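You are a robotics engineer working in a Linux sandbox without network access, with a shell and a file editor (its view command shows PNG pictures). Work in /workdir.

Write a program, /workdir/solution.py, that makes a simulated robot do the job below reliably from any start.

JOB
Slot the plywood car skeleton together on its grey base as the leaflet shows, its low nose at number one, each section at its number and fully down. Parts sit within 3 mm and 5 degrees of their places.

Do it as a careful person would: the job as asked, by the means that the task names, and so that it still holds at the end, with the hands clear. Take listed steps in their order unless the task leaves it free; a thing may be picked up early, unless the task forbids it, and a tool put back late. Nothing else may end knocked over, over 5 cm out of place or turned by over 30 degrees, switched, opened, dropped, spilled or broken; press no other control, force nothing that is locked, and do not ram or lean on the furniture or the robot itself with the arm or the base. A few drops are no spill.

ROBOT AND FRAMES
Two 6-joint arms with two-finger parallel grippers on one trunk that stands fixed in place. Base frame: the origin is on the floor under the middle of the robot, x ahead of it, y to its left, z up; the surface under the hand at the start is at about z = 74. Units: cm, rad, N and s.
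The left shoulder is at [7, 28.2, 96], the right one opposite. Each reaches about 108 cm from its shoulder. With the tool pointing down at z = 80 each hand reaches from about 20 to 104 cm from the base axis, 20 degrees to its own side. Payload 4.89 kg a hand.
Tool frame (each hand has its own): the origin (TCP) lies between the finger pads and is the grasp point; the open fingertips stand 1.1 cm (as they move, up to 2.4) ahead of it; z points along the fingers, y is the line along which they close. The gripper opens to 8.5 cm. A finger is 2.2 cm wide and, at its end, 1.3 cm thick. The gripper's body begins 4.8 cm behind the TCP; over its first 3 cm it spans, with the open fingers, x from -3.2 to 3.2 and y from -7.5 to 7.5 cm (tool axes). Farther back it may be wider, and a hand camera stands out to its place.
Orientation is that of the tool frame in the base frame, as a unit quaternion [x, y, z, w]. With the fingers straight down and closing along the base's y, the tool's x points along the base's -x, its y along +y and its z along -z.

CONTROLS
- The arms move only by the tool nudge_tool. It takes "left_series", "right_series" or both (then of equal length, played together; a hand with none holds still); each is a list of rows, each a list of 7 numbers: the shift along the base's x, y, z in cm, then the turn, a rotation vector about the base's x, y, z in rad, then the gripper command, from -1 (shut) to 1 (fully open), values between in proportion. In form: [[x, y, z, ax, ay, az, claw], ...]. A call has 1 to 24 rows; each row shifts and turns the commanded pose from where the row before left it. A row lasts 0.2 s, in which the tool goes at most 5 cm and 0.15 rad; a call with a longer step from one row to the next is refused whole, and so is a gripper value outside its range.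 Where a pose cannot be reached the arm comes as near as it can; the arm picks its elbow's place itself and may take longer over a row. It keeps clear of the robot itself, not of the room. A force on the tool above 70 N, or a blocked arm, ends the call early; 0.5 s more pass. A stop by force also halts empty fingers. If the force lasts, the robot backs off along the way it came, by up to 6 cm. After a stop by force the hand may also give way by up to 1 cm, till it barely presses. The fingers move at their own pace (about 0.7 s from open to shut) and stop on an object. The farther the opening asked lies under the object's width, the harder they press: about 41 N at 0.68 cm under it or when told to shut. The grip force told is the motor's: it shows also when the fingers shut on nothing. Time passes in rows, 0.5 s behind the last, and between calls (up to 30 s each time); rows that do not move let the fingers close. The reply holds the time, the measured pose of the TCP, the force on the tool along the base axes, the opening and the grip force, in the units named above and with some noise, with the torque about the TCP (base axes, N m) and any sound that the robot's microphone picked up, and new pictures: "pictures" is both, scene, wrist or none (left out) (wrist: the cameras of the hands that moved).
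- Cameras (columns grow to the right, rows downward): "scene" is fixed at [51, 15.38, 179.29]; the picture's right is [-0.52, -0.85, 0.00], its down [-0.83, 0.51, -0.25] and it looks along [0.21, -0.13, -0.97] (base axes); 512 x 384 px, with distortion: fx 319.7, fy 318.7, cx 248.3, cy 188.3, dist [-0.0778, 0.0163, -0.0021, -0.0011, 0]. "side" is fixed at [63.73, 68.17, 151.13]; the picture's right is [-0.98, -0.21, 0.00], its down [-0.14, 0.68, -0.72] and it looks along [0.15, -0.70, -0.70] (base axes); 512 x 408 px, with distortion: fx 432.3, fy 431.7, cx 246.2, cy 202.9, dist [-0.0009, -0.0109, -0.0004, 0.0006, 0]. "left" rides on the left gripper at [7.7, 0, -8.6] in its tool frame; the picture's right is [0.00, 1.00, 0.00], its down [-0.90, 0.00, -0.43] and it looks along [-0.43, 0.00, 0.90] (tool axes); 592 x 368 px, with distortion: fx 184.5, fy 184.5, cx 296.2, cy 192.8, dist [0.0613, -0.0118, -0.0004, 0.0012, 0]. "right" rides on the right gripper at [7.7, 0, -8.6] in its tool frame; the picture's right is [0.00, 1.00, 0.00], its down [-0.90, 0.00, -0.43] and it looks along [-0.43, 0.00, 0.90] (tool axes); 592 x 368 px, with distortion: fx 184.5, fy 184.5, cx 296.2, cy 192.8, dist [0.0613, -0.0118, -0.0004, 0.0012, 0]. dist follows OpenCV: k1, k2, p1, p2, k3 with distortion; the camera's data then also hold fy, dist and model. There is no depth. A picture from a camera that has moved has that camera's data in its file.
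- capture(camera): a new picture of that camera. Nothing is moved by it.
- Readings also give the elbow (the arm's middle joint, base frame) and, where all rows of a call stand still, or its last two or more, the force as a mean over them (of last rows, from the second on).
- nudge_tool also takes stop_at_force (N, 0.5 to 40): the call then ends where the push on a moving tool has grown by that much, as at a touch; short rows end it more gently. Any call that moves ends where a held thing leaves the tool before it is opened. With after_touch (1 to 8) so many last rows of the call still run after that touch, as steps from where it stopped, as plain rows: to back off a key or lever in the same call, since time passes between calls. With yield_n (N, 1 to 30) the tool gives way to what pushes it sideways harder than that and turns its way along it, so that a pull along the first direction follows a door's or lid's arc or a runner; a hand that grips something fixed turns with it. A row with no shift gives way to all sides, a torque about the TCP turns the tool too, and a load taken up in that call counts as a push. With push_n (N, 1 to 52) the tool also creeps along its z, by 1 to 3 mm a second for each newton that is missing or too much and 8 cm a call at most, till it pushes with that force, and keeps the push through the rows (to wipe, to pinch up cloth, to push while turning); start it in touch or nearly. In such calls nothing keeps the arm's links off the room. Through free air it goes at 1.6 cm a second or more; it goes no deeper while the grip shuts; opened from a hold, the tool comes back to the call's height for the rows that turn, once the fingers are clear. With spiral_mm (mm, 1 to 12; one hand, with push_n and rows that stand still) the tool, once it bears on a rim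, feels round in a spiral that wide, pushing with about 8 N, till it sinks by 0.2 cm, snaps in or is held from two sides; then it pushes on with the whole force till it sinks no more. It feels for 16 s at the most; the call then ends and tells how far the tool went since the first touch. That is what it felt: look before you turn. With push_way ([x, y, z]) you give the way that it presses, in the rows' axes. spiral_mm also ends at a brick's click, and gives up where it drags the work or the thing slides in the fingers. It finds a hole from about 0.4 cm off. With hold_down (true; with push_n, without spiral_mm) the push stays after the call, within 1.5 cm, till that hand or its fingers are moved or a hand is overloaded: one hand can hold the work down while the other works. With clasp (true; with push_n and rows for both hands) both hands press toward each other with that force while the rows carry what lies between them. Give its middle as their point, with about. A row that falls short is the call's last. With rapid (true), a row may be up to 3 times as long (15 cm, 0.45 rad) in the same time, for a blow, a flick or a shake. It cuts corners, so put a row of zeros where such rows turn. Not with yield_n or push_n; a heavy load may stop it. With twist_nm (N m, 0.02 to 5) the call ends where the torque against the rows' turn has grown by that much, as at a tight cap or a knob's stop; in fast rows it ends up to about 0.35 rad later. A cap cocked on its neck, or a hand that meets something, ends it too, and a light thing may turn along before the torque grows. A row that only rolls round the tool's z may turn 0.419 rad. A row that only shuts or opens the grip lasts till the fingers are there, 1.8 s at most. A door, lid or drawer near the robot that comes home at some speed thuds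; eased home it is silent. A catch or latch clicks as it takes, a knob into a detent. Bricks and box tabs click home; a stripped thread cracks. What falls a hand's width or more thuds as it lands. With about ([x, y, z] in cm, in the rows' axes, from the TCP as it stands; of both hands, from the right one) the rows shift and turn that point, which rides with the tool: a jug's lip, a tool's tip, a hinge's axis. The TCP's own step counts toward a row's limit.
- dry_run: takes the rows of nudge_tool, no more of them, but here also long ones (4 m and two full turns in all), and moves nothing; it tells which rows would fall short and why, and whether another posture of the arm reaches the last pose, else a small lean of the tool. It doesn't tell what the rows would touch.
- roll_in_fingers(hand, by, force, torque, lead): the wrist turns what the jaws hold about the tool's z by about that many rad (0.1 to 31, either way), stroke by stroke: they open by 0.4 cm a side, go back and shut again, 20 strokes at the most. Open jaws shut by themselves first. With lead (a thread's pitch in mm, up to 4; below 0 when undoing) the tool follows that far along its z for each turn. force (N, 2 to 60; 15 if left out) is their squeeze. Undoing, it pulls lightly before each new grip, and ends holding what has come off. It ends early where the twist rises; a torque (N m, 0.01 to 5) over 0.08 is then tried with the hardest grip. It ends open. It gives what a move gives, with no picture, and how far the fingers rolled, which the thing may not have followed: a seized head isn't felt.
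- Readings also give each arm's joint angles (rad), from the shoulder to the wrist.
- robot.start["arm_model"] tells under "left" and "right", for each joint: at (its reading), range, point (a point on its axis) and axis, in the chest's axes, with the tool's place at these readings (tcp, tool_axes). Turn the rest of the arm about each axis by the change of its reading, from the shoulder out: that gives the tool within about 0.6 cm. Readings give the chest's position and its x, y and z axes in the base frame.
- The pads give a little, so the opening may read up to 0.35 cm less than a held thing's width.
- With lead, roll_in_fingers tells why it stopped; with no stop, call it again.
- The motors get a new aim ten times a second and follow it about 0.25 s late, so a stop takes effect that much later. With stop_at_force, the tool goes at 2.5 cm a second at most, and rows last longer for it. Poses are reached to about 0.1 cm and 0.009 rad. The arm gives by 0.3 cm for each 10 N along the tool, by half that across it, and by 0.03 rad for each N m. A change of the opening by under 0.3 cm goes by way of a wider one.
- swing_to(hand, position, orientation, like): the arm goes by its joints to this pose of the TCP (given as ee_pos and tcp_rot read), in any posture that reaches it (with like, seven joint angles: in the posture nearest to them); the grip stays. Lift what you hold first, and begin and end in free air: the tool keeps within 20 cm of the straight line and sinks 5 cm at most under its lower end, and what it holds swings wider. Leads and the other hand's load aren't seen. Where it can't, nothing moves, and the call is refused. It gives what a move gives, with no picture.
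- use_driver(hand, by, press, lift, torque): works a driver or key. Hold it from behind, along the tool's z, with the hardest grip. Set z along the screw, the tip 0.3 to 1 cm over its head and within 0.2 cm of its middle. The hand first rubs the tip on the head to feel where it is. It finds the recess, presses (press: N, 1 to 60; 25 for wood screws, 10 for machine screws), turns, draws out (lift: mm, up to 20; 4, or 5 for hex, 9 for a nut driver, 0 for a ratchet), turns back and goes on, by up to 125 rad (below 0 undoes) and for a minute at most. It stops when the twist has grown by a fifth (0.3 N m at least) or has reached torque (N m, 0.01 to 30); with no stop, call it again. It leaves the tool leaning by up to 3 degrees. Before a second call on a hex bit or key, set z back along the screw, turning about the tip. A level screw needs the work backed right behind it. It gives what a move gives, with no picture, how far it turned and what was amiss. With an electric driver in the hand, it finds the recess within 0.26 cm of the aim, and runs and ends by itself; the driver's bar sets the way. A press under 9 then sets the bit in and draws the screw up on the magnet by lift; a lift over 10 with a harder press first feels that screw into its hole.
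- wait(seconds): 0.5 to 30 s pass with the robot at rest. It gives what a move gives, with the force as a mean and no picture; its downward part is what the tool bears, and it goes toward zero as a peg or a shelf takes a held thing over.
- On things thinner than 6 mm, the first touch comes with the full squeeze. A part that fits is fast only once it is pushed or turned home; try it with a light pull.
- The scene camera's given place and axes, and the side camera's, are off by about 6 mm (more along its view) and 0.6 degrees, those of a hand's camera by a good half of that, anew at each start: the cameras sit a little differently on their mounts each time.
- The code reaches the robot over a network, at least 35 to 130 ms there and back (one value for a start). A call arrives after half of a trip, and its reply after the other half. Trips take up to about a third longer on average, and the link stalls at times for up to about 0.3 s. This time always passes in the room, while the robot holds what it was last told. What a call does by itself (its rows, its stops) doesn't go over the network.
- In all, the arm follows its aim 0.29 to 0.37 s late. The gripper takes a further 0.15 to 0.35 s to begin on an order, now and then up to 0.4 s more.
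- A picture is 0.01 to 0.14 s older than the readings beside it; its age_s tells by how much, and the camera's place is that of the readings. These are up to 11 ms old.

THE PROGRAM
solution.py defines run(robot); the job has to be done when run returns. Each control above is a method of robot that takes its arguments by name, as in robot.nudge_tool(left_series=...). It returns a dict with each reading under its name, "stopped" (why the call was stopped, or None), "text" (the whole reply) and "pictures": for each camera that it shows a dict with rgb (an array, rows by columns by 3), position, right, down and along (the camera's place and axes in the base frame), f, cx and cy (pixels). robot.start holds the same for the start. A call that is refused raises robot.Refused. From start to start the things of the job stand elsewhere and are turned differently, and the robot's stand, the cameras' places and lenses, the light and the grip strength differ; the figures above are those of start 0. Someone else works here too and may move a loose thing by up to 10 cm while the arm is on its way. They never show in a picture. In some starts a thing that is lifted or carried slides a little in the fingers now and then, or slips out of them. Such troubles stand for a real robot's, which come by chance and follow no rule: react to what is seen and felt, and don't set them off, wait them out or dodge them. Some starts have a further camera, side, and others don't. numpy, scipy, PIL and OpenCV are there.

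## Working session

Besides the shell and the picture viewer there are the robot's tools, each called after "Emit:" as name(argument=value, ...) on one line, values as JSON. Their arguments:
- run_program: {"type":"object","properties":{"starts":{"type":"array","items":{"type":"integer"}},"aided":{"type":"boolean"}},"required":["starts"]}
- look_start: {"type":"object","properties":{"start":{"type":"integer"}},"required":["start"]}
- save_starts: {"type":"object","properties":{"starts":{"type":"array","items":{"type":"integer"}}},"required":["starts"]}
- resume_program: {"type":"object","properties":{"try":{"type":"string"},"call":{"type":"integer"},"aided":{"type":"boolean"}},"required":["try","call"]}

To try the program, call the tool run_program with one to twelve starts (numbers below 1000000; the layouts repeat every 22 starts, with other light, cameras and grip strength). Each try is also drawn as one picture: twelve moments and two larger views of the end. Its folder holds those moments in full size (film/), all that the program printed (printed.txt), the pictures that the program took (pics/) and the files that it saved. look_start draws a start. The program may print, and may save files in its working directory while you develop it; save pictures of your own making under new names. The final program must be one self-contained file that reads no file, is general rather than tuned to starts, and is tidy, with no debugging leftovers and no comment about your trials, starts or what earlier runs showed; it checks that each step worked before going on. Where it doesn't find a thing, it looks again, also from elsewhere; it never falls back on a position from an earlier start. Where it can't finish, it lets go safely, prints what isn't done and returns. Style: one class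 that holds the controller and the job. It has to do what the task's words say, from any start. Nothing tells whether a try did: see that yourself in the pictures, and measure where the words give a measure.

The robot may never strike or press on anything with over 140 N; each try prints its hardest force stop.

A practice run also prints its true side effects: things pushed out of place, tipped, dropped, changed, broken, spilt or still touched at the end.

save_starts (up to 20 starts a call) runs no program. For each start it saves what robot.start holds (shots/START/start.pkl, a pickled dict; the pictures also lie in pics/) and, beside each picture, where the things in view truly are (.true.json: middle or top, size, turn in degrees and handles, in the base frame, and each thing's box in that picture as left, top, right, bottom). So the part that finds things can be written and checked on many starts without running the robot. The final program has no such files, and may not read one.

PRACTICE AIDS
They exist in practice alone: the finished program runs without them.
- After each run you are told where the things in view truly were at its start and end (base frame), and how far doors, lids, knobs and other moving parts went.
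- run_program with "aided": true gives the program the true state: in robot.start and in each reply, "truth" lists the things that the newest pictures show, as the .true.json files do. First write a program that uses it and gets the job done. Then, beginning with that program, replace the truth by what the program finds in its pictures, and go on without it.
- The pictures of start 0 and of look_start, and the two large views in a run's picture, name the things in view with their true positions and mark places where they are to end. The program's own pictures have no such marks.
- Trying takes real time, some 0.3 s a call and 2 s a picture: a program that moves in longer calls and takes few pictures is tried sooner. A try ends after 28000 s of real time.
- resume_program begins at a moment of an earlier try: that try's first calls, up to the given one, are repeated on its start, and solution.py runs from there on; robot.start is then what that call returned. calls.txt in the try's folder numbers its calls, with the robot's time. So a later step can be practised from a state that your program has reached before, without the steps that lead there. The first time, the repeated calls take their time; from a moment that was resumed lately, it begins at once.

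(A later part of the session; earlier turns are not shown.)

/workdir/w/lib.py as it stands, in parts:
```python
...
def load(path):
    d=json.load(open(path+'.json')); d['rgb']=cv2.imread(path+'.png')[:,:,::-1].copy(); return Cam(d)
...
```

```bash
cd /workdir; sed -n 128,350p runs/016_start12/log.txt | cut -c1-230
```

```text
== inspect
#83 t148 R n13 d[ -2.26 -46.42   5.69] r0.871 g8.5  -> [-19.96 -46.32  25.96] F[0.0, 0.6, 0.7] T[0.02, 0.0, -0.02] o8.51 0.1N
#84 t149 L n2 d[0.   0.   2.84] r0.000 g1.1  -> [-2.07  3.96 16.41] F[0.7, 0.0, -0.2] T[0.01, 0.02, -0.01] o1.07 0.2N
#85 t153 L n18 d[15.77  6.03  1.99] r1.691 g8.5  -> [13.77  9.94 18.51] F[-0.6, -0.4, -0.5] T[-0.03, -0.01, -0.04] o8.54 0.0N
#86 capture left
#87 t158 L n19 d[-6.72  5.    0.86] r1.822 g8.5  -> [ 6.95 14.85 19.36] F[-0.2, 0.0, 0.2] T[0.0, -0.01, -0.01] o8.54 0.1N
#88 capture left
#89 t163 L n22 d[-15.72 -23.85  -1.99] r1.753 g8.5  -> [-8.8  -8.95 17.27] F[0.6, 0.1, 0.5] T[0.0, 0.0, 0.01] o8.54 0.2N
#90 capture left
#91 t167 L n15 d[-11.16  54.46   8.73] r0.618 g8.5  -> [-19.99  45.6   26.1 ] F[-0.1, -0.3, 0.5] T[0.01, 0.01, 0.0] o8.54 0.2N
#92 t171 R n15 d[11.17 55.29 -8.57] r0.611 g8.5  -> [-8.59  9.04 17.64] F[-0.8, -0.1, -0.9] T[0.01, 0.0, -0.07] o8.51 0.1N
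#93 capture right
#94 t173 R n9 d[ 22.28 -19.05   0.76] r0.608 g8.5  -> [ 13.72 -10.33  18.26] F[0.4, -0.3, 0.5] T[-0.01, -0.01, -0.01] o8.51 0.1N
#95 capture right
#96 t178 R n19 d[-6.67 -4.6   1.11] r1.828 g8.5  -> [  7.02 -14.76  19.38] F[0.1, 0.1, -0.6] T[-0.02, 0.02, 0.0] o8.51 0.0N
#97 capture right
#98 t183 R n20 d[ -6.6  -13.24   2.72] r1.807 g8.5  -> [  0.34 -28.03  22.13] F[0.5, 0.6, 0.6] T[0.01, -0.02, 0.02] o8.51 0.0N
#99 capture right
#100 t185 R n6 d[15.84  2.02  0.42] r0.259 g8.5  -> [ 16.08 -25.89  22.56] F[0.3, -0.3, 0.0] T[0.02, 0.04, -0.01] o8.51 0.0N
#101 capture right
#102 t189 R n17 d[ -8.08 -11.93  -0.01] r1.574 g8.5  -> [  8.11 -38.07  22.49] F[0.7, 0.2, 0.7] T[0.02, 0.01, 0.01] o8.51 0.0N
#103 capture right
   fit_base  share 1.0 moved [0.03 0.07 0.  ] [ 0.    0.   -0.05]  at 
   fit_plate the far side profile share [0.73 0.57 0.61 0.63 0.78 0.63 0.72 0.   0.6 ] moved [-0.03  0.09  0.02] [ 0.04  0.08 -0.03] misfit 0.09 at [ 3.91 -0.03  0.02] x[0.0, 1.0, -0.0] y[-1.0, 0.0, 0.0] z[0.0, 0.0, 1.0]
   fit_plate the far side profile share [0.74 0.56 0.61 0.62 0.78 0.63 0.72 0.   0.6 ] moved [-0.03  0.09 -0.88] [ 0.04  0.08 -0.03] misfit 0.88 at [ 3.91 -0.03  0.02] x[0.0, 1.0, -0.0] y[-1.0, 0.0, 0.0] z[0.0, 0.0, 1.0]
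   fit_plate the far side profile share [0.73 0.57 0.61 0.63 0.78 0.64 0.71 0.   0.6 ] moved [-0.03  0.09 -1.78] [ 0.04  0.08 -0.03] misfit 1.78 at [ 3.91 -0.03  0.02] x[0.0, 1.0, -0.0] y[-1.0, 0.0, 0.0] z[0.0, 0.0, 1.0]
   fit_plate the near side profile share [0.34 0.67 0.7  0.7  0.2  0.67 0.7  0.   0.57] moved [0.   0.09 0.04] [-0.04  0.14  0.06] misfit 0.11 at [-2.09  0.    0.04] x[-0.0, 1.0, -0.0] y[-1.0, -0.0, -0.0] z[-0.0, 0.0, 1.0]
   fit_plate the near side profile share [0.34 0.67 0.7  0.69 0.2  0.67 0.7  0.   0.57] moved [ 0.    0.09 -0.86] [-0.04  0.14  0.06] misfit 0.86 at [-2.09  0.    0.04] x[-0.0, 1.0, -0.0] y[-1.0, -0.0, -0.0] z[-0.0, 0.0, 1.0]
   fit_plate the near side profile share [0.27 0.27 0.3  0.32 0.   0.31 0.45 0.   0.31] moved [-0.01 -0.09 -0.4 ] [-2.58  1.1  -0.23] misfit 0.48 at [-1.91 -0.01  1.4 ] x[0.0, 1.0, -0.02] y[-1.0, 0.0, -0.05] z[-0.05, 0.02, 1.0]
== find_wheels
   fit_wheel  share 1.0 moved [-0.   -0.01  0.02] [-0.19 -0.    0.08]  at [ 21.89 -29.7    1.52] x[0.69, 0.73, 0.0] y[-0.73, 0.69, 0.01] z[0.0, -0.0, 1.0]
   fit_wheel  share 1.0 moved [-0.   -0.01 -0.  ] [-0.36 -0.   -0.09]  at [ -0.92 -35.89   0.7 ] x[0.65, 0.76, 0.0] y[-0.76, 0.65, 0.0] z[0.0, -0.0, 1.0]
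   fit_wheel  share 1.0 moved [-0.01 -0.01  0.01] [-0.22  0.    0.24]  at [ 20.32 -36.16   0.73] x[1.0, 0.02, -0.0] y[-0.02, 1.0, -0.01] z[-0.0, 0.01, 1.0]
   fit_wheel  share 0.92 moved [ 0.01 -0.    0.02] [ 0.12 -0.   -0.28]  at [ 10.27 -15.33   1.5 ] x[-0.22, 0.98, -0.0] y[-0.98, -0.22, 0.01] z[0.01, 0.0, 1.0]
   fit_wheel  share 1.0 moved [-0.22 -0.07  0.02] [ 0.33 -0.    1.56]  at [ 21.89 -29.7    1.52] x[0.69, 0.73, 0.0] y[-0.73, 0.69, 0.01] z[0.0, -0.0, 1.0]
   fit_wheel  share 1.0 moved [-0.22 -0.33 -0.  ] [0.02 0.   4.32]  at [ -0.92 -35.89   0.7 ] x[0.65, 0.76, 0.0] y[-0.76, 0.65, 0.0] z[0.0, -0.0, 1.0]
   fit_wheel  share 1.0 moved [-0.18 -0.16  0.03] [-0.36 -0.    0.95]  at [ 20.32 -36.16   0.73] x[1.0, 0.02, -0.0] y[-0.02, 1.0, -0.01] z[-0.0, 0.01, 1.0]
   fit_wheel  share 0.92 moved [0.22 0.18 0.  ] [ 0.55  0.   -2.56]  at [ 10.27 -15.33   1.5 ] x[-0.22, 0.98, -0.0] y[-0.98, -0.22, 0.01] z[0.01, 0.0, 1.0]
== place_wheel the far front wheel
   plan_wheel (1s) hand=right kind=('right', np.False_, 8) grip [-0.  -0.   0.4] [ 0.  0. -1.]
#104 t196 R n10 d[13.79  8.42 -7.14] r0.878 g7.2  -> [ 22.01 -29.68  15.48] F[0.0, 0.5, 0.1] T[0.01, -0.03, 0.0] o7.24 0.0N
#105 capture right
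   fit_wheel  share 0.86 moved [ 0.04  0.04 -0.  ] [-0.01 -0.   -0.75]  at [ 21.89 -29.64   1.52] x[0.7, 0.72, 0.0] y[-0.72, 0.7, 0.01] z[0.0, -0.0, 1.0]
#106 t200 R n18 d[-0.11  0.04 -8.56] r0.000 g7.2 {'stop_at_force': 5} -> [ 21.74 -29.72   6.58] F[1.2, -0.1, 0.4] T[-0.02, -0.02, 0.02] o7.24 0.1N
#107 capture right
   fit_wheel  share 0.97 moved [-0.06 -0.03  0.  ] [-0.39  0.    0.21]  at [ 21.87 -29.7    1.52] x[0.69, 0.72, 0.0] y[-0.72, 0.69, -0.0] z[-0.0, 0.0, 1.0]
#108 t202 R n2 d[0.14 0.02 0.34] r0.012 g7.2  -> [ 21.87 -29.62   7.08] F[0.5, -0.1, 0.2] T[-0.01, -0.02, 0.03] o7.24 0.1N
#109 t203 R n5 d[ 0.   -0.07 -2.36] r0.000 g7.2 {'stop_at_force': 5} -> [ 21.84 -29.69   4.78] F[-0.4, 0.2, 0.5] T[-0.01, 0.01, -0.02] o7.24 0.2N
#110 t205 R n6 d[ 0.03 -0.   -2.86] r0.000 g7.2 {'stop_at_force': 5} -> [ 21.83 -29.68   1.91] F[-0.3, 0.3, 0.8] T[-0.01, 0.01, -0.01] o7.24 0.0N
#111 t208 R n1 d[0. 0. 0.] r0.000 g0.0  -> [ 21.83 -29.69   1.94] F[-0.16, -0.05, 0.17] T[0.03, 0.01, -0.01] o5.36 42.9N
#112 t210 R n6 d[0.  0.  2.8] r0.000 g0.0 {'stop_at_force': 15} -> [ 21.96 -29.62   4.77] F[0.2, -0.4, 0.0] T[0.01, 0.0, -0.02] o5.36 42.9N
#113 t215 R n21 d[-15.12  39.72  12.15] r0.764 g0.0  -> [ 6.8  10.15 16.97] F[0.0, -0.4, 0.0] T[0.0, 0.02, 0.0] o5.36 42.7N
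#114 capture right
   fit_wheel  share 0.94 moved [-0.01 -0.06  0.05] [ 0.6   0.   -0.32]  at [ 6.9  10.15 16.6 ] x[0.0, 1.0, 0.0] y[-1.0, 0.0, 0.01] z[0.01, -0.0, 1.0]
#115 t216 R n2 d[ 0.17  0.12 -0.1 ] r0.013 g0.0  -> [ 6.97 10.24 16.89] F[0.0, -0.2, 0.1] T[0.03, 0.0, 0.0] o5.36 42.5N
#116 t221 R n20 d[ 0.33  0.26 -9.82] r0.000 g0.0 {'stop_at_force': 5} -> [ 7.3  10.39  6.98] F[0.0, 0.0, -0.4] T[-0.01, -0.02, -0.01] o5.36 43.5N
#117 t223 R n6 d[-0.    0.12 -2.71] r0.000 g0.0 {'stop_at_force': 5} -> [ 7.31 10.51  4.32] F[-0.6, 0.1, -0.1] T[-0.05, 0.02, 0.01] o5.36 42.6N
#118 capture right
   fit_wheel  share 0.78 moved [-0.04  0.    0.  ] [-0.14 -0.    0.29]  at [ 7.41 10.46  3.96] x[-0.0, 1.0, -0.0] y[-1.0, -0.0, -0.0] z[-0.0, 0.0, 1.0]
#119 t224 R n3 d[ 0.   0.  -0.3] r0.000 g0.0  -> [ 7.3  10.47  4.08] F[0.17, 0.16, -0.09] T[-0.01, -0.01, -0.02] o5.36 42.7N
#120 t226 R n3 d[ 0.   0.  -0.3] r0.000 g0.0  -> [ 7.32 10.5   3.78] F[-0.09, -0.18, -0.33] T[0.01, 0.0, -0.01] o5.36 42.9N
#121 t227 R n3 d[ 0.   0.  -0.3] r0.000 g0.0  -> [ 7.33 10.49  3.45] F[0.12, 0.18, -0.39] T[0.03, 0.0, 0.04] o5.36 43.0N
#122 t228 R n3 d[ 0.   0.  -0.3] r0.000 g0.0  -> [ 7.31 10.48  3.17] F[0.02, 0.25, 0.14] T[0.02, 0.0, 0.03] o5.36 43.2N
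#123 t230 R n3 d[ 0.    0.   -0.11] r0.000 g0.0  -> [ 7.34 10.52  3.14] F[-0.96, -2.12, 2.61] T[0.0, 0.02, 0.05] o5.36 42.5N
#124 t231 R n3 d[-0.02 -0.07 -0.08] r0.000 g0.0  -> [ 7.26 10.49  3.13] F[1.15, 0.68, 4.25] T[0.03, -0.01, -0.02] o5.36 42.9N
#125 t232 R n3 d[ 0.03  0.01 -0.07] r0.000 g0.0  -> [ 7.3  10.5   3.13] F[-1.67, -0.58, 5.22] T[-0.02, 0.12, 0.01] o5.36 42.7N
#126 t234 R n3 d[-0.05 -0.01 -0.07] r0.000 g0.0  -> [ 7.29 10.47  3.13] F[0.6, 1.17, 5.84] T[0.03, 0.05, 0.0] o5.36 42.5N
#127 t235 R n3 d[ 0.01  0.03 -0.07] r0.000 g0.0  -> [ 7.3  10.48  3.13] F[-0.55, -0.47, 7.13] T[-0.04, 0.05, 0.01] o5.36 43.0N
#128 t237 R n3 d[-0.01 -0.   -0.07] r0.000 g0.0  -> [ 7.31 10.49  3.13] F[-1.32, -1.32, 8.81] T[-0.05, 0.08, -0.01] o5.36 42.6N
#129 t238 R n3 d[-0.04 -0.04 -0.07] r0.000 g0.0  -> [ 7.29 10.48  3.12] F[0.96, 0.42, 10.5] T[-0.03, 0.01, -0.02] o5.36 42.8N
#130 t241 R n1 d[0. 0. 0.] r0.000 g6.3  -> [ 7.28 10.48  3.14] F[0.18, -0.13, 0.23] T[-0.01, 0.01, 0.01] o6.3 0.0N
#131 t242 R n3 d[0. 0. 4.] r0.000 g6.3  -> [ 7.17 10.43  6.63] F[-0.1, 0.3, 0.2] T[0.04, -0.01, 0.02] o6.3 0.1N
#132 capture right
   fit_wheel  share 0.78 moved [-0.04  0.07  0.  ] [-0.14 -0.    0.24]  at [ 7.33 10.46  2.7 ] x[-0.0, 1.0, -0.0] y[-1.0, -0.0, -0.0] z[-0.0, -0.0, 1.0]
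== place_wheel the far rear wheel
   plan_wheel (1s) hand=right kind=('right', np.False_, 31) grip [-0.   -0.38  1.03] [ 0.    0.34 -0.94]
#133 t244 R n3 d[0.   0.   8.98] r0.000 g6.3  -> [ 7.25 10.5  15.6 ] F[0.1, -0.2, 0.5] T[0.03, -0.01, -0.01] o6.3 0.1N
#134 t250 R n24 d[  2.85 -26.12   0.75] r2.906 g7.2  -> [ 10.13 -15.78  16.31] F[-0.6, 0.0, 0.5] T[0.0, 0.01, -0.01] o7.2 0.1N
#135 t251 R n1 d[0. 0. 0.] r0.000 g7.2  -> [ 10.12 -15.78  16.26] F[0.04, -0.34, 0.15] T[0.01, -0.02, -0.03] o7.2 0.0N
#136 capture right
   fit_wheel  share 0.83 moved [-0.01 -0.02  0.  ] [ 0.16 -0.    0.17]  at [ 10.29 -15.34   1.51] x[-0.21, 0.96, 0.17] y[-0.98, -0.22, 0.01] z[0.05, -0.17, 0.98]
#137 t255 R n18 d[ 0.58  0.35 -8.74] r0.000 g7.2 {'stop_at_force': 5} -> [ 10.53 -15.45   7.41] F[0.1, 0.1, -0.6] T[0.01, 0.01, -0.01] o7.2 0.0N
#138 capture right
   fit_wheel  share 0.82 moved [ 0.04  0.01 -0.01] [ 0.04 -0.   -0.2 ]  at [ 10.27 -15.31   1.5 ] x[-0.21, 0.96, 0.17] y[-0.98, -0.22, 0.01] z[0.05, -0.17, 0.98]
#139 t257 R n5 d[ 0.16  0.05 -2.09] r0.000 g7.2 {'stop_at_force': 5} -> [ 10.77 -15.3    5.38] F[-0.2, 0.5, -0.4] T[-0.03, -0.02, 0.02] o7.2 0.0N
#140 t259 R n6 d[-0.08 -0.1  -2.86] r0.000 g7.2 {'stop_at_force': 5} -> [ 10.65 -15.52   2.49] F[-0.3, -0.5, 0.2] T[-0.03, 0.03, 0.02] o7.2 0.0N
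#141 t261 R n1 d[0. 0. 0.] r0.000 g0.0  -> [ 10.66 -15.51   2.52] F[0.18, 0.04, -0.01] T[-0.01, 0.03, 0.04] o5.34 42.4N
#142 t263 R n6 d[0.  0.  2.8] r0.000 g0.0 {'stop_at_force': 15} -> [ 10.69 -15.57   5.24] F[-0.7, 0.5, -0.1] T[-0.04, 0.0, -0.01] o5.34 41.7N
#143 t266 R n9 d[-2.97  5.07 12.31] r0.279 g0.0  -> [  7.76 -10.45  17.54] F[0.5, -0.6, -0.4] T[-0.01, 0.04, 0.02] o5.34 42.5N
#144 capture right
   fit_wheel  share 1.0 moved [0.03 0.02 0.04] [-0.19 -0.    0.17]  at [  7.42 -10.42  16.53] x[-0.0, 1.0, 0.0] y[-1.0, -0.0, -0.0] z[-0.0, -0.0, 1.0]
#145 t271 R n20 d[-0.02 -0.08 -9.83] r0.000 g0.0 {'stop_at_force': 5} -> [  7.78 -10.4    7.81] F[-0.3, 0.0, 0.3] T[0.02, 0.01, -0.01] o5.34 42.6N
#146 t273 R n6 d[-0.04 -0.13 -2.9 ] r0.000 g0.0 {'stop_at_force': 5} -> [  7.7  -10.52   4.94] F[1.1, 0.6, -0.6] T[0.03, 0.02, 0.02] o5.34 43.0N
#147 capture right
   fit_wheel  share 0.91 moved [-0.   -0.07 -0.05] [ 0.55 -0.   -0.  ]  at [  7.42 -10.49   3.88] x[-0.0, 1.0, 0.0] y[-1.0, -0.0, 0.0] z[0.0, -0.0, 1.0]
#148 t274 R n3 d[ 0.   0.  -0.3] r0.000 g0.0  -> [  7.69 -10.5    4.63] F[0.01, 0.01, -0.07] T[0.0, -0.01, -0.02] o5.34 42.4N
#149 t276 R n3 d[ 0.   0.  -0.3] r0.000 g0.0  -> [  7.67 -10.49   4.42] F[-1.41, -0.28, 2.08] T[0.0, 0.03, -0.02] o5.34 42.6N
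#150 t277 R n3 d[-0.04  0.   -0.3 ] r0.000 g0.0  -> [  7.65 -10.59   4.02] F[0.14, 0.01, -0.15] T[-0.01, 0.02, 0.0] o5.34 42.6N
#151 t278 R n3 d[ 0.    0.   -0.26] r0.000 g0.0  -> [  7.66 -10.59   3.72] F[0.07, -0.32, 0.36] T[0.0, -0.02, 0.0] o5.34 42.9N
#152 t280 R n1 d[0. 0. 0.] r0.000 g6.3  -> [  7.66 -10.58   3.72] F[-0.07, -0.02, 0.03] T[0.02, 0.0, -0.01] o6.3 0.2N
#153 t281 R n3 d[0. 0. 4.] r0.000 g6.3  -> [  7.7  -10.59   7.73] F[-0.1, 0.0, -0.3] T[0.0, -0.01, -0.01] o6.3 0.0N
#154 capture right
   fit_wheel  share 0.86 moved [ 0.    0.02 -0.  ] [ 0.28 -0.   -0.11]  at [  7.38 -10.5    2.7 ] x[0.0, 1.0, -0.0] y[-1.0, 0.0, 0.0] z[0.0, -0.0, 1.0]
== place_wheel the near front wheel
   plan_wheel (0s) hand=right kind=('right', np.False_, 8) grip [-0.  -0.   0.4] [ 0.  0. -1.]
#155 t282 R n3 d[0.   0.   8.14] r0.000 g6.3  -> [  7.65 -10.73  16.08] F[-0.1, -0.1, 0.3] T[-0.01, 0.0, -0.03] o6.3 0.0N
#156 t288 R n21 d[ -8.6  -25.14  -0.74] r2.445 g7.2  -> [ -0.82 -35.63  15.16] F[0.0, -1.2, -0.1] T[0.03, -0.01, -0.03] o7.23 0.0N
#157 capture right
   fit_wheel  share 0.96 moved [ 0.    0.02 -0.  ] [ 0.06 -0.   -0.5 ]  at [ -0.93 -35.87   0.7 ] x[0.66, 0.75, 0.0] y[-0.75, 0.66, 0.0] z[0.0, -0.0, 1.0]
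#158 t292 R n19 d[-0.12 -0.24 -9.06] r0.000 g7.2 {'stop_at_force': 5} -> [ -1.14 -35.86   5.96] F[-0.1, 0.5, 0.2] T[-0.02, -0.01, 0.02] o7.23 0.0N
#159 capture right
   fit_wheel  share 1.0 moved [ 0.01 -0.02  0.  ] [-0.31 -0.    0.17]  at [ -0.92 -35.88   0.7 ] x[0.66, 0.75, 0.0] y[-0.75, 0.66, -0.0] z[-0.0, 0.0, 1.0]
#160 t294 R n5 d[ 0.23 -0.02 -2.06] r0.000 g7.2 {'stop_at_force': 5} -> [ -0.9  -35.79   3.89] F[-0.2, -0.2, -0.1] T[-0.01, -0.02, 0.03] o7.23 0.0N
#161 t296 R n6 d[-0.01 -0.09 -2.79] r0.000 g7.2 {'stop_at_force': 5} -> [ -0.82 -35.95   1.18] F[-0.2, 0.5, 0.2] T[0.04, -0.03, -0.02] o7.23 0.1N
#162 t298 R n1 d[0. 0. 0.] r0.000 g0.0  -> [ -0.83 -35.95   1.18] F[0.17, -0.1, 0.3] T[-0.01, -0.02, -0.02] o5.38 42.6N
#163 t300 R n6 d[0.  0.  2.8] r0.000 g0.0 {'stop_at_force': 15} -> [ -0.85 -35.98   3.98] F[-0.5, 1.0, -0.8] T[-0.02, -0.01, 0.0] o5.38 42.2N
#164 t306 R n24 d[-4.63 46.49 13.  ] r2.432 g0.0  -> [-5.66 10.49 16.74] F[0.0, 0.1, -0.3] T[-0.01, -0.03, -0.03] o5.38 42.9N
#165 capture right
   fit_wheel  share 1.0 moved [ 0.   -0.06  0.06] [-0.4   0.   -0.34]  at [-5.6  10.49 16.32] x[-0.0, -1.0, -0.0] y[1.0, -0.0, -0.0] z[0.0, -0.0, 1.0]
#166 t310 R n20 d[ 0.2   0.01 -9.62] r0.000 g0.0 {'stop_at_force': 5} -> [-5.37 10.53  7.42] F[-0.4, -0.1, -0.7] T[0.05, 0.01, 0.0] o5.38 42.4N
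#167 t313 R n7 d[-0.09 -0.03 -3.1 ] r0.000 g0.0 {'stop_at_force': 5} -> [-5.41 10.44  4.24] F[0.2, 0.5, -0.3] T[-0.01, 0.01, -0.03] o5.38 42.0N
#168 capture right
   fit_wheel  share 0.84 moved [-0.   -0.02  0.03] [ 0.08  0.   -0.04]  at [-5.37 10.45  3.85] x[-0.01, -1.0, -0.0] y[1.0, -0.01, -0.0] z[0.0, -0.0, 1.0]
#169 t314 R n3 d[ 0.   0.  -0.3] r0.000 g0.0  -> [-5.41 10.43  3.94] F[-0.03, 0.04, 0.02] T[0.02, 0.02, -0.02] o5.38 42.5N
#170 t315 R n3 d[ 0.   0.  -0.3] r0.000 g0.0  -> [-5.45 10.44  3.87] F[-2.29, -0.38, 4.51] T[-0.04, 0.04, 0.02] o5.38 42.9N
#171 t317 R n3 d[-0.08  0.   -0.3 ] r0.000 g0.0  -> [-5.58 10.48  3.3 ] F[0.17, 0.29, -0.43] T[0.01, 0.02, 0.04] o5.38 42.3N
#172 t318 R n3 d[ 0.    0.   -0.21] r0.000 g0.0  -> [-5.47 10.54  3.2 ] F[-0.13, 0.04, 0.01] T[0.02, -0.02, 0.02] o5.38 42.6N
#173 t320 R n3 d[ 0.    0.   -0.11] r0.000 g0.0  -> [-5.47 10.54  3.19] F[-0.33, -0.37, 2.2] T[-0.03, 0.04, 0.01] o5.38 42.5N
#174 t321 R n3 d[ 0.   0.  -0.1] r0.000 g0.0  -> [-5.5  10.55  3.19] F[0.86, -0.66, 4.02] T[-0.01, -0.03, 0.0] o5.38 42.3N
#175 t322 R n3 d[ 0.02 -0.01 -0.1 ] r0.000 g0.0  -> [-5.5  10.53  3.18] F[0.22, 0.84, 5.39] T[0.04, 0.0, 0.04] o5.38 42.9N
#176 t324 R n3 d[ 0.    0.02 -0.09] r0.000 g0.0  -> [-5.49 10.51  3.18] F[-0.54, 0.56, 5.83] T[0.0, -0.03, 0.01] o5.38 42.7N
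#177 t325 R n3 d[-0.01  0.01 -0.09] r0.000 g0.0  -> [-5.47 10.53  3.18] F[-1.41, -1.01, 8.29] T[-0.03, 0.02, -0.05] o5.38 42.8N
#178 t326 R n3 d[-0.04 -0.02 -0.09] r0.000 g0.0  -> [-5.46 10.54  3.17] F[-0.65, 0.37, 11.46] T[0.05, -0.02, 0.0] o5.38 43.1N
#179 t328 R n1 d[0. 0. 0.] r0.000 g6.3  -> [-5.47 10.53  3.18] F[0.09, -0.02, 0.51] T[0.0, -0.01, 0.03] o6.24 0.0N
#180 t329 R n3 d[0. 0. 4.] r0.000 g6.3  -> [-5.57 10.54  6.65] F[-0.4, 1.3, -0.8] T[0.01, 0.0, 0.02] o6.33 0.0N
#181 capture right
   fit_wheel  share 0.93 moved [0.08 0.01 0.  ] [-0.16  0.   -0.02]  at [-5.39 10.42  2.7 ] x[-0.0, -1.0, 0.0] y[1.0, -0.0, -0.0] z[0.0, -0.0, 1.0]
== place_wheel the near rear wheel
   plan_wheel (0s) hand=right kind=('right', np.False_, 12) grip [-0.   -0.14  0.38] [ 0.    0.34 -0.94]
#182 t331 R n3 d[0.   0.   8.95] r0.000 g6.3  -> [-5.55 10.33 15.5 ] F[0.4, -0.8, -0.8] T[-0.01, 0.01, -0.03] o6.33 0.1N
#183 t335 R n15 d[ 25.83 -46.65   0.12] r1.615 g7.2  -> [ 20.44 -36.3   15.72] F[0.3, -0.2, 0.3] T[0.02, -0.04, 0.02] o7.21 0.0N
#184 capture right
   fit_wheel  share 1.0 moved [ 0.03  0.01 -0.  ] [ 0.03 -0.   -0.2 ]  at [ 20.35 -36.15   0.72] x[1.0, 0.01, -0.0] y[-0.01, 1.0, -0.01] z[-0.0, 0.01, 1.0]
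#185 t340 R n20 d[-0.09  0.02 -9.62] r0.000 g7.2 {'stop_at_force': 5} -> [ 20.34 -36.14   5.97] F[0.5, -0.4, 0.2] T[-0.01, 0.0, 0.01] o7.21 0.1N
#186 capture right
   fit_wheel  share 0.97 moved [-0.03 -0.   -0.  ] [ 0.03 -0.   -0.04]  at [ 20.32 -36.16   0.72] x[1.0, 0.01, -0.0] y[-0.01, 1.0, -0.01] z[-0.0, 0.01, 1.0]
#187 t342 R n5 d[-0.02 -0.14 -2.07] r0.000 g7.2 {'stop_at_force': 5} -> [ 20.35 -36.31   4.03] F[-0.7, 0.1, -0.2] T[-0.01, -0.04, 0.0] o7.21 0.1N
#188 t344 R n6 d[-0.03  0.03 -2.93] r0.000 g7.2 {'stop_at_force': 5} -> [ 20.37 -36.28   1.06] F[0.6, 1.1, 0.8] T[0.0, -0.02, 0.03] o7.21 0.0N
#189 t346 R n1 d[0. 0. 0.] r0.000 g0.0  -> [ 20.36 -36.29   1.08] F[-0.04, 0.04, 0.14] T[-0.03, -0.03, -0.01] o5.36 43.0N
#190 t348 R n6 d[0.  0.  2.8] r0.000 g0.0 {'stop_at_force': 15} -> [ 20.33 -36.31   3.93] F[0.9, -0.2, -1.1] T[0.0, -0.04, -0.01] o5.36 42.9N
#191 t353 R n21 d[-25.85  25.84  12.93] r1.590 g0.0  -> [ -5.39 -10.57  16.79] F[-0.4, 0.5, 0.1] T[-0.02, -0.02, 0.0] o5.36 42.7N
#192 capture right
   fit_wheel  share 0.97 moved [-0.02 -0.04  0.01] [ 0.84 -0.   -0.09]  at [ -5.29 -10.55  16.44] x[-0.0, -1.0, 0.0] y[1.0, -0.0, 0.01] z[-0.01, 0.0, 1.0]
#193 t358 R n20 d[-0.11  0.05 -9.74] r0.000 g0.0 {'stop_at_force': 5} -> [ -5.7  -10.45   6.97] F[-0.1, -0.1, 0.1] T[0.0, -0.01, -0.02] o5.36 42.6N
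#194 t360 R n6 d[ 0.2  -0.07 -2.72] r0.000 g0.0 {'stop_at_force': 5} -> [ -5.48 -10.52   4.36] F[-1.2, -0.8, -0.1] T[0.0, 0.02, -0.01] o5.36 42.7N
#195 capture right
   fit_wheel  share 0.85 moved [ 0.03 -0.04  0.01] [0.25 0.   0.11]  at [ -5.42 -10.53   4.02] x[-0.0, -1.0, -0.0] y[1.0, -0.0, 0.02] z[-0.02, -0.0, 1.0]
#196 t361 R n2 d[ 0.02  0.03 -0.12] r0.020 g0.0  -> [ -5.47 -10.53   4.23] F[0.9, -0.1, 1.1] T[0.02, -0.03, -0.03] o5.36 42.7N
#197 t362 R n3 d[ 0.   0.  -0.3] r0.000 g0.0  -> [ -5.47 -10.54   3.94] F[-0.07, -0.1, -0.12] T[0.03, 0.02, -0.02] o5.36 42.8N
#198 t364 R n3 d[ 0.   0.  -0.3] r0.000 g0.0  -> [ -5.51 -10.46   3.81] F[-2.14, -1.33, 4.14] T[-0.02, 0.04, -0.03] o5.36 43.3N
#199 t365 R n3 d[-0.07 -0.04 -0.3 ] r0.000 g0.0  -> [ -5.53 -10.56   3.27] F[-0.06, 0.03, -0.2] T[-0.02, 0.02, -0.01] o5.36 42.5N
#200 t366 R n3 d[ 0.    0.   -0.23] r0.000 g0.0  -> [ -5.53 -10.55   3.12] F[-0.37, 0.11, -0.28] T[-0.02, 0.03, 0.01] o5.36 43.0N
#201 t368 R n3 d[ 0.    0.   -0.08] r0.000 g0.0  -> [ -5.53 -10.55   3.12] F[-0.12, -0.26, 2.4] T[0.0, 0.01, -0.04] o5.36 42.1N
#202 t369 R n3 d[ 0.    0.   -0.08] r0.000 g0.0  -> [ -5.54 -10.55   3.11] F[-0.13, -0.15, 4.66] T[-0.01, 0.0, -0.03] o5.36 42.3N
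#203 t370 R n3 d[ 0.    0.   -0.07] r0.000 g0.0  -> [ -5.52 -10.55   3.11] F[-3.56, -0.19, 6.96] T[0.01, 0.04, -0.03] o5.36 43.0N
#204 t372 R n3 d[-0.12  0.   -0.07] r0.000 g0.0  -> [ -5.55 -10.54   3.1 ] F[1.31, -0.62, 6.65] T[-0.01, -0.04, 0.0] o5.36 43.2N
#205 t374 R n1 d[0. 0. 0.] r0.000 g6.3  -> [ -5.57 -10.54   3.11] F[0.25, 0.18, 0.28] T[0.0, -0.01, -0.02] o6.28 0.0N
#206 t375 R n3 d[0. 0. 4.] r0.000 g6.3  -> [ -5.69 -10.63   6.76] F[0.4, -0.1, -0.6] T[-0.01, -0.01, -0.03] o6.28 0.0N
#207 capture right
   fit_wheel  share 0.88 moved [ 0.1  -0.04  0.01] [-0.03 -0.    0.17]  at [ -5.44 -10.6    2.71] x[0.0, -1.0, -0.0] y[1.0, 0.0, -0.0] z[0.0, 0.0, 1.0]
== inspect
#208 t376 R n4 d[0.   0.   9.09] r0.000 g6.3  -> [ -5.7  -10.65  15.84] F[-1.3, -0.7, 0.1] T[0.0, -0.01, -0.02] o6.28 0.1N
#209 t378 R n6 d[-3.04 19.65  1.53] r0.284 g8.5  -> [-8.78  9.06 17.22] F[0.1, 0.4, 0.7] T[-0.01, 0.0, 0.0] o8.48 0.1N
#210 capture right
#211 t381 R n9 d[ 22.46 -19.08   1.18] r0.611 g8.5  -> [ 13.74 -10.08  18.63] F[-0.2, -0.2, -0.1] T[-0.01, 0.02, 0.0] o8.48 0.1N
#212 capture right
#213 t386 R n19 d[-6.69 -4.85  0.74] r1.824 g8.5  -> [  7.17 -14.81  19.3 ] F[-0.5, -0.6, 0.9] T[-0.02, 0.0, -0.02] o8.48 0.0N
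#214 capture right
#215 t390 R n19 d[-27.15 -31.73   6.7 ] r1.826 g8.5  -> [-19.99 -46.58  26.02] F[-0.3, -0.3, -0.9] T[-0.01, 0.02, -0.02] o8.48 0.1N
#216 t394 L n14 d[ 33.7  -35.51  -7.7 ] r0.005 g8.5  -> [13.52  9.75 18.31] F[-0.1, -0.5, 0.6] T[0.01, -0.01, -0.01] o8.54 0.1N
#217 capture left
#218 t399 L n19 d[-6.47  5.18  1.06] r1.831 g8.5  -> [ 7.31 15.01 19.44] F[0.9, 0.0, -0.6] T[0.02, -0.01, -0.01] o8.54 0.0N
#219 capture left
#220 t404 L n22 d[-16.1  -23.99  -2.07] r1.754 g8.5  -> [-8.72 -9.02 17.39] F[0.1, 0.9, -0.6] T[0.03, 0.0, 0.02] o8.54 0.0N
#221 capture left
   fit_base  share 1.0 moved [0.03 0.01 0.  ] [0.   0.   0.01]  at 
   fit_plate the far side profile share [0.65 0.77 0.63 0.72 0.6  0.64] moved [-0.01  0.11 -0.01] [ 0.05  0.07 -0.05] misfit 0.10 at [ 3.89 -0.01 -0.01] x[0.0, 1.0, -0.0] y[-1.0, 0.0, 0.0] z[0.0, 0.0, 1.0]
   fit_plate the far side profile share [0.65 0.77 0.63 0.72 0.6  0.64] moved [-0.01  0.11 -0.91] [ 0.05  0.06 -0.05] misfit 0.91 at [ 3.89 -0.01 -0.01] x[0.0, 1.0, -0.0] y[-1.0, 0.0, 0.0] z[0.0, 0.0, 1.0]
   fit_plate the far side profile share [0.66 0.77 0.63 0.72 0.6  0.65] moved [-0.01  0.11 -1.8 ] [ 0.05  0.05 -0.05] misfit 1.81 at [ 3.89 -0.01 -0.  ] x[0.0, 1.0, -0.0] y[-1.0, 0.0, 0.0] z[0.0, 0.0, 1.0]
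   fit_plate the near side profile share [0.61 0.2  0.71 0.51 0.66 0.67] moved [-0.    0.11  0.05] [0.09 0.21 0.02] misfit 0.12 at [-2.11 -0.    0.05] x[-0.0, 1.0, -0.0] y[-1.0, -0.0, 0.0] z[0.0, 0.0, 1.0]
   fit_plate the near side profile share [0.61 0.19 0.71 0.51 0.66 0.67] moved [-0.    0.11 -0.85] [0.09 0.22 0.02] misfit 0.85 at [-2.11 -0.    0.05] x[-0.0, 1.0, -0.0] y[-1.0, -0.0, 0.0] z[0.0, 0.0, 1.0]
   fit_plate the near side profile share [0.32 0.   0.37 0.25 0.26 0.24] moved [-0.06 -0.21 -0.23] [-1.34  0.46 -0.61] misfit 0.26 at [-1.79 -0.06  1.57] x[0.01, 1.0, -0.01] y[-1.0, 0.01, -0.02] z[-0.02, 0.01, 1.0]
== find_wheels
   fit_wheel  share 0.74 moved [-0.02  0.19  0.04] [4.11 0.   0.11]  at [ 7.21 10.48  2.74] x[-0.0, 1.0, 0.0] y[-1.0, -0.0, 0.07] z[0.07, 0.0, 1.0]
   fit_wheel  share 0.79 moved [-0.05  0.2  -0.01] [ 4.17  0.   -2.22]  at [  7.2  -10.55   2.69] x[0.04, 1.0, -0.0] y[-1.0, 0.04, 0.07] z[0.07, -0.0, 1.0]
   fit_wheel  share 0.91 moved [-0.07  0.06  0.04] [ 0.16 -0.    0.17]  at [-5.46 10.43  2.74] x[-0.0, 1.0, 0.0] y[-1.0, -0.0, 0.0] z[0.0, 0.0, 1.0]
   fit_wheel  share 0.85 moved [-0.11  0.08  0.02] [0.1  0.   0.17]  at [ -5.48 -10.61   2.72] x[-0.0, 1.0, 0.0] y[-1.0, -0.0, 0.0] z[0.0, 0.0, 1.0]
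   fit_wheel  share 0.85 moved [-0.11 -0.52  0.02] [ 0.1  -0.    0.17]  at [ -5.48 -10.61   2.72] x[-0.0, 1.0, 0.0] y[-1.0, -0.0, 0.0] z[0.0, 0.0, 1.0]
   fit_wheel  share 0.91 moved [-0.07 -0.54  0.04] [0.15 0.   0.18]  at [-5.46 10.43  2.74] x[-0.0, 1.0, 0.0] y[-1.0, -0.0, 0.0] z[0.0, 0.0, 1.0]
#222 t410 L n19 d[15.79 41.35 -1.7 ] r1.608 g8.5  -> [ 7.15 32.33 15.63] F[0.0, 0.1, -0.2] T[-0.03, -0.03, -0.02] o8.54 0.0N
#223 capture left
#224 t414 L n16 d[-4.08 -3.32  3.24] r1.578 g8.5  -> [ 2.98 28.95 18.89] F[0.6, 0.4, 0.3] T[-0.03, 0.01, 0.01] o8.54 0.1N
#225 capture left
#226 t417 L n8 d[22.23 -6.58  1.98] r0.003 g8.5  -> [25.12 22.24 20.74] F[-0.4, 0.3, 0.4] T[0.02, 0.01, 0.0] o8.54 0.1N
#227 capture left
#228 t421 L n14 d[-45.16  23.22   5.26] r0.173 g8.5  -> [-20.22  45.58  26.12] F[-0.1, 0.8, 0.1] T[0.03, 0.03, 0.03] o8.54 0.1N
#229 t425 R n15 d[41.29 36.36 -5.14] r0.178 g8.5  -> [ 21.32 -10.13  20.82] F[0.3, -0.3, 0.7] T[0.01, -0.03, 0.0] o8.48 0.1N
#230 capture right
#231 t427 R n9 d[-20.91 -17.85   1.28] r0.085 g8.5  -> [  0.79 -28.15  21.88] F[0.3, 0.8, 0.1] T[-0.01, -0.02, -0.03] o8.48 0.0N
#232 capture right
#233 t429 R n6 d[15.39  2.13  0.67] r0.259 g8.5  -> [ 15.97 -25.81  22.63] F[0.1, 0.0, 0.1] T[-0.01, 0.01, -0.03] o8.48 0.0N
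#234 capture right
#235 t434 R n17 d[ -7.98 -12.    -0.08] r1.571 g8.5  -> [  7.91 -37.9   22.52] F[0.3, 0.3, -0.3] T[0.04, -0.03, -0.01] o8.48 0.1N
#236 capture right
== find_wheels
   fit_wheel  share 0.86 moved [-0.04  0.14 -0.02] [3.23 0.   0.06]  at [  7.26 -10.54   2.68] x[-0.0, 1.0, 0.0] y[-1.0, -0.0, 0.06] z[0.06, 0.0, 1.0]
   fit_wheel  share 0.92 moved [-0.07  0.04  0.02] [0.39 0.   0.13]  at [-5.44 10.43  2.72] x[-0.0, 1.0, 0.0] y[-1.0, -0.0, 0.01] z[0.01, 0.0, 1.0]
   fit_wheel  share 0.87 moved [-0.11  0.07  0.01] [0.26 0.   0.23]  at [ -5.47 -10.61   2.71] x[-0.0, 1.0, 0.0] y[-1.0, -0.0, 0.0] z[0.0, 0.0, 1.0]
   fit_wheel  share 0.92 moved [-0.07 -0.56  0.02] [0.39 0.   0.13]  at [-5.44 10.43  2.72] x[-0.0, 1.0, 0.0] y[-1.0, -0.0, 0.01] z[0.01, 0.0, 1.0]
   fit_wheel  share 0.86 moved [-0.11 -0.53  0.01] [0.27 0.   0.23]  at [ -5.47 -10.61   2.71] x[-0.0, 1.0, 0.0] y[-1.0, -0.0, 0.0] z[0.0, 0.0, 1.0]
== place_wheel the far front wheel
   plan_wheel None (0s)
!! place_wheel RuntimeError('no wheel was found within reach')
```

```bash
cd /workdir; grep -n '^==\|^!!\|plan_\|fit_base' runs/016_start11/log.txt | cut -c1-200 | head -90
```

```text
1:== survey
2:== find_base
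57:== find_wheels
61:== place_plate the far side profile
62:   plan_plate (1s) cost=0.5 width=0.4 gape=1.1 hand=right grip [-2.1   0.   11.86] [ 0.  0. -1.]
95:== place_plate the near side profile
96:   plan_plate (1s) cost=1.7 width=0.4 gape=1.1 hand=right grip [-3.3   0.   11.54] [ 0.5   0.   -0.87]
131:== inspect
153:   fit_base  share 1.0 moved [0.07 0.05 0.  ] [0.   0.   0.05]  at 
160:== find_wheels
168:== place_wheel the far front wheel
169:   plan_wheel (0s) hand=right kind=('right', np.False_, 8) grip [-0.  -0.   0.4] [ 0.  0. -1.]
206:== place_wheel the far rear wheel
207:   plan_wheel (0s) hand=right kind=('right', np.False_, 31) grip [-0.   -0.38  1.03] [ 0.    0.34 -0.94]
238:== place_wheel the near front wheel
239:   plan_wheel (0s) hand=right kind=('right', np.False_, 9) grip [-0.  -0.   1.1] [ 0.  0. -1.]
269:== place_wheel the near rear wheel
270:   plan_wheel (0s) hand=right kind=('right', np.True_, 11) grip [-0.    1.74  0.44] [ 0.   -0.77 -0.64]
282:!! place_wheel RuntimeError('the fingers met something on their way down')
283:== place_wheel the near rear wheel
284:== inspect
305:   fit_base  share 1.0 moved [0.03 0.02 0.  ] [ 0.    0.   -0.01]  at 
312:== find_wheels
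328:== find_wheels
334:   plan_wheel (0s) hand=right kind=('right', np.True_, 11) grip [-0.    1.74  0.44] [ 0.   -0.77 -0.64]
344:!! place_wheel RuntimeError('the fingers met something on their way down')
345:== place_wheel the near rear wheel
346:== inspect
367:   fit_base  share 1.0 moved [0.   0.01 0.  ] [0.   0.   0.02]  at 
374:== find_wheels
389:== find_wheels
395:   plan_wheel (0s) hand=right kind=('right', np.True_, 11) grip [-0.    1.74  0.44] [ 0.   -0.77 -0.64]
405:!! place_wheel RuntimeError('stopped in row 6 (right hand): the arm was blocked (forearm on something outside); the commanded pose is now the measured one')
406:== place_wheel the near rear wheel
407:== inspect
428:   fit_base  share 1.0 moved [0.05 0.01 0.  ] [0.   0.   0.02]  at 
435:== find_wheels
450:== find_wheels
456:   plan_wheel (0s) hand=right kind=('right', np.True_, 11) grip [-0.    1.74  0.44] [ 0.   -0.77 -0.64]
467:!! place_wheel RuntimeError('stopped in row 6 (right hand): the arm was blocked (forearm on something outside); the commanded pose is now the measured one')
468:== place_wheel the near rear wheel
469:== inspect
490:   fit_base  share 1.0 moved [0.05 0.03 0.  ] [0.   0.   0.09]  at 
497:== find_wheels
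512:== find_wheels
518:   plan_wheel (0s) hand=right kind=('right', np.True_, 11) grip [-0.    1.74  0.44] [ 0.   -0.77 -0.64]
528:!! place_wheel RuntimeError('the fingers met something on their way down')
529:== put_back
530:== inspect
551:   fit_base  share 1.0 moved [-0.  0.  0.] [ 0.    0.   -0.04]  at 
558:== find_wheels
573:== find_wheels
579:== place_wheel the far front wheel
580:   plan_wheel None (0s)
581:!! place_wheel RuntimeError('no wheel was found within reach')
582:== place_wheel the far front wheel
583:== inspect
603:   fit_base  share 1.0 moved [-0.  0.  0.] [ 0.    0.   -0.02]  at 
610:== find_wheels
625:== find_wheels
631:   plan_wheel (1s) hand=right kind=('right', np.False_, 29) grip [-0.   -0.19  1.08] [ 0.    0.17 -0.98]
649:!! place_wheel RuntimeError('it met something on its way down')
650:== place_wheel the far front wheel
655:!! place_wheel RuntimeError('it met something on its way down')
656:== place_wheel the far front wheel
661:!! place_wheel RuntimeError('it met something on its way down')
662:== place_wheel the far front wheel
667:!! place_wheel RuntimeError('it met something on its way down')
668:== put_back
677:== place_wheel the far rear wheel
678:   plan_wheel None (0s)
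679:!! place_wheel RuntimeError('no wheel was found within reach')
680:== place_wheel the far rear wheel
681:== inspect
702:   fit_base  share 1.0 moved [0.01 0.   0.  ] [0.   0.   0.03]  at 
709:== find_wheels
723:== find_wheels
728:   plan_wheel None (0s)
729:!! place_wheel RuntimeError('no wheel was found within reach')
730:== place_wheel the far rear wheel
731:== inspect
751:   fit_base  share 1.0 moved [-0. -0.  0.] [0.   0.   0.01]  at 
758:== find_wheels
772:== find_wheels
777:   plan_wheel None (0s)
778:!! place_wheel RuntimeError('no wheel was found within reach')
779:== place_wheel the far rear wheel
780:== inspect
800:   fit_base  share 1.0 moved [0.01 0.   0.  ] [0.   0.   0.03]  at 
807:== find_wheels
```

```bash
cd /workdir; ls shots | tr '\n' ' '; python3 - <<'E'
import json,glob,numpy as np
for s in sorted(glob.glob('shots/*'),key=lambda x:int(x.split('/')[1])):
    f=glob.glob(s+'/**/*scene.true.json',recursive=True)
    if not f: continue
    t=json.load(open(f[0]))
    if s.endswith('/0'): print(json.dumps(t)[:1500])
    break
E
```

```text
0 1 10 11 12 13 14 15 16 17 18 19 2 3 4 5 6 7 8 9 {"time_s": 0.0, "things": [{"name": "wooden wheel disc", "centre": [65.5, -23.4, 77.5], "size": [5.4, 1.4, 5.4], "yaw": -131.0, "tilt": 12, "foot_top_z": [74.3, 80.7], "box": [313, 166, 330, 175]}, {"name": "wooden wheel disc", "centre": [75.5, -35.8, 74.7], "size": [5.4, 1.4, 5.4], "yaw": 178.0, "tilt": 90, "foot_top_z": [74.0, 75.4], "box": [324, 126, 340, 141]}, {"name": "wooden wheel disc", "centre": [93.9, -26.0, 77.5], "size": [5.4, 1.4, 5.4], "yaw": 57.0, "tilt": 13, "foot_top_z": [74.3, 80.7], "box": [274, 97, 290, 108]}, {"name": "wooden wheel disc", "centre": [91.1, -35.2, 76.7], "size": [5.4, 1.4, 5.4], "yaw": 86.0, "tilt": 0, "foot_top_z": [74.0, 79.4],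 "box": [299, 92, 314, 104]}, {"name": "plywood side profile", "centre": [87.1, 0.5, 80.7], "size": [34.0, 0.4, 11.8], "yaw": -90.0, "tilt": 0, "foot_top_z": [74.8, 86.6], "box": [183, 125, 271, 182]}, {"name": "plywood side profile", "centre": [92.6, 0.5, 80.7], "size": [34.0, 0.4, 11.8], "yaw": -90.0, "tilt": 0, "foot_top_z": [74.8, 86.6], "box": [175, 112, 262, 169]}, {"name": "plywood section", "centre": [69.7, 29.5, 77.6], "size": [13.4, 0.4, 5.6], "yaw": -90.0, "tilt": 0, "foot_top_z": [74.8, 80.4], "box": [157, 231, 195, 254]}, {"name": "plywood section", "centre": [79.1, 29.5, 78.1], "size": [14.2, 0.4, 6.6], "yaw": -90.0, "tilt": 0, "foot_top_z": [74.8, 81.4], "box": [141, 205, 182, 229]}, {"name": "plywood section", "centre": [93.2, 29.5, 79.4], "size": [14.4, 0.4, 9.3], "yaw": -90.0, "tilt": 0, "foot_top_
```

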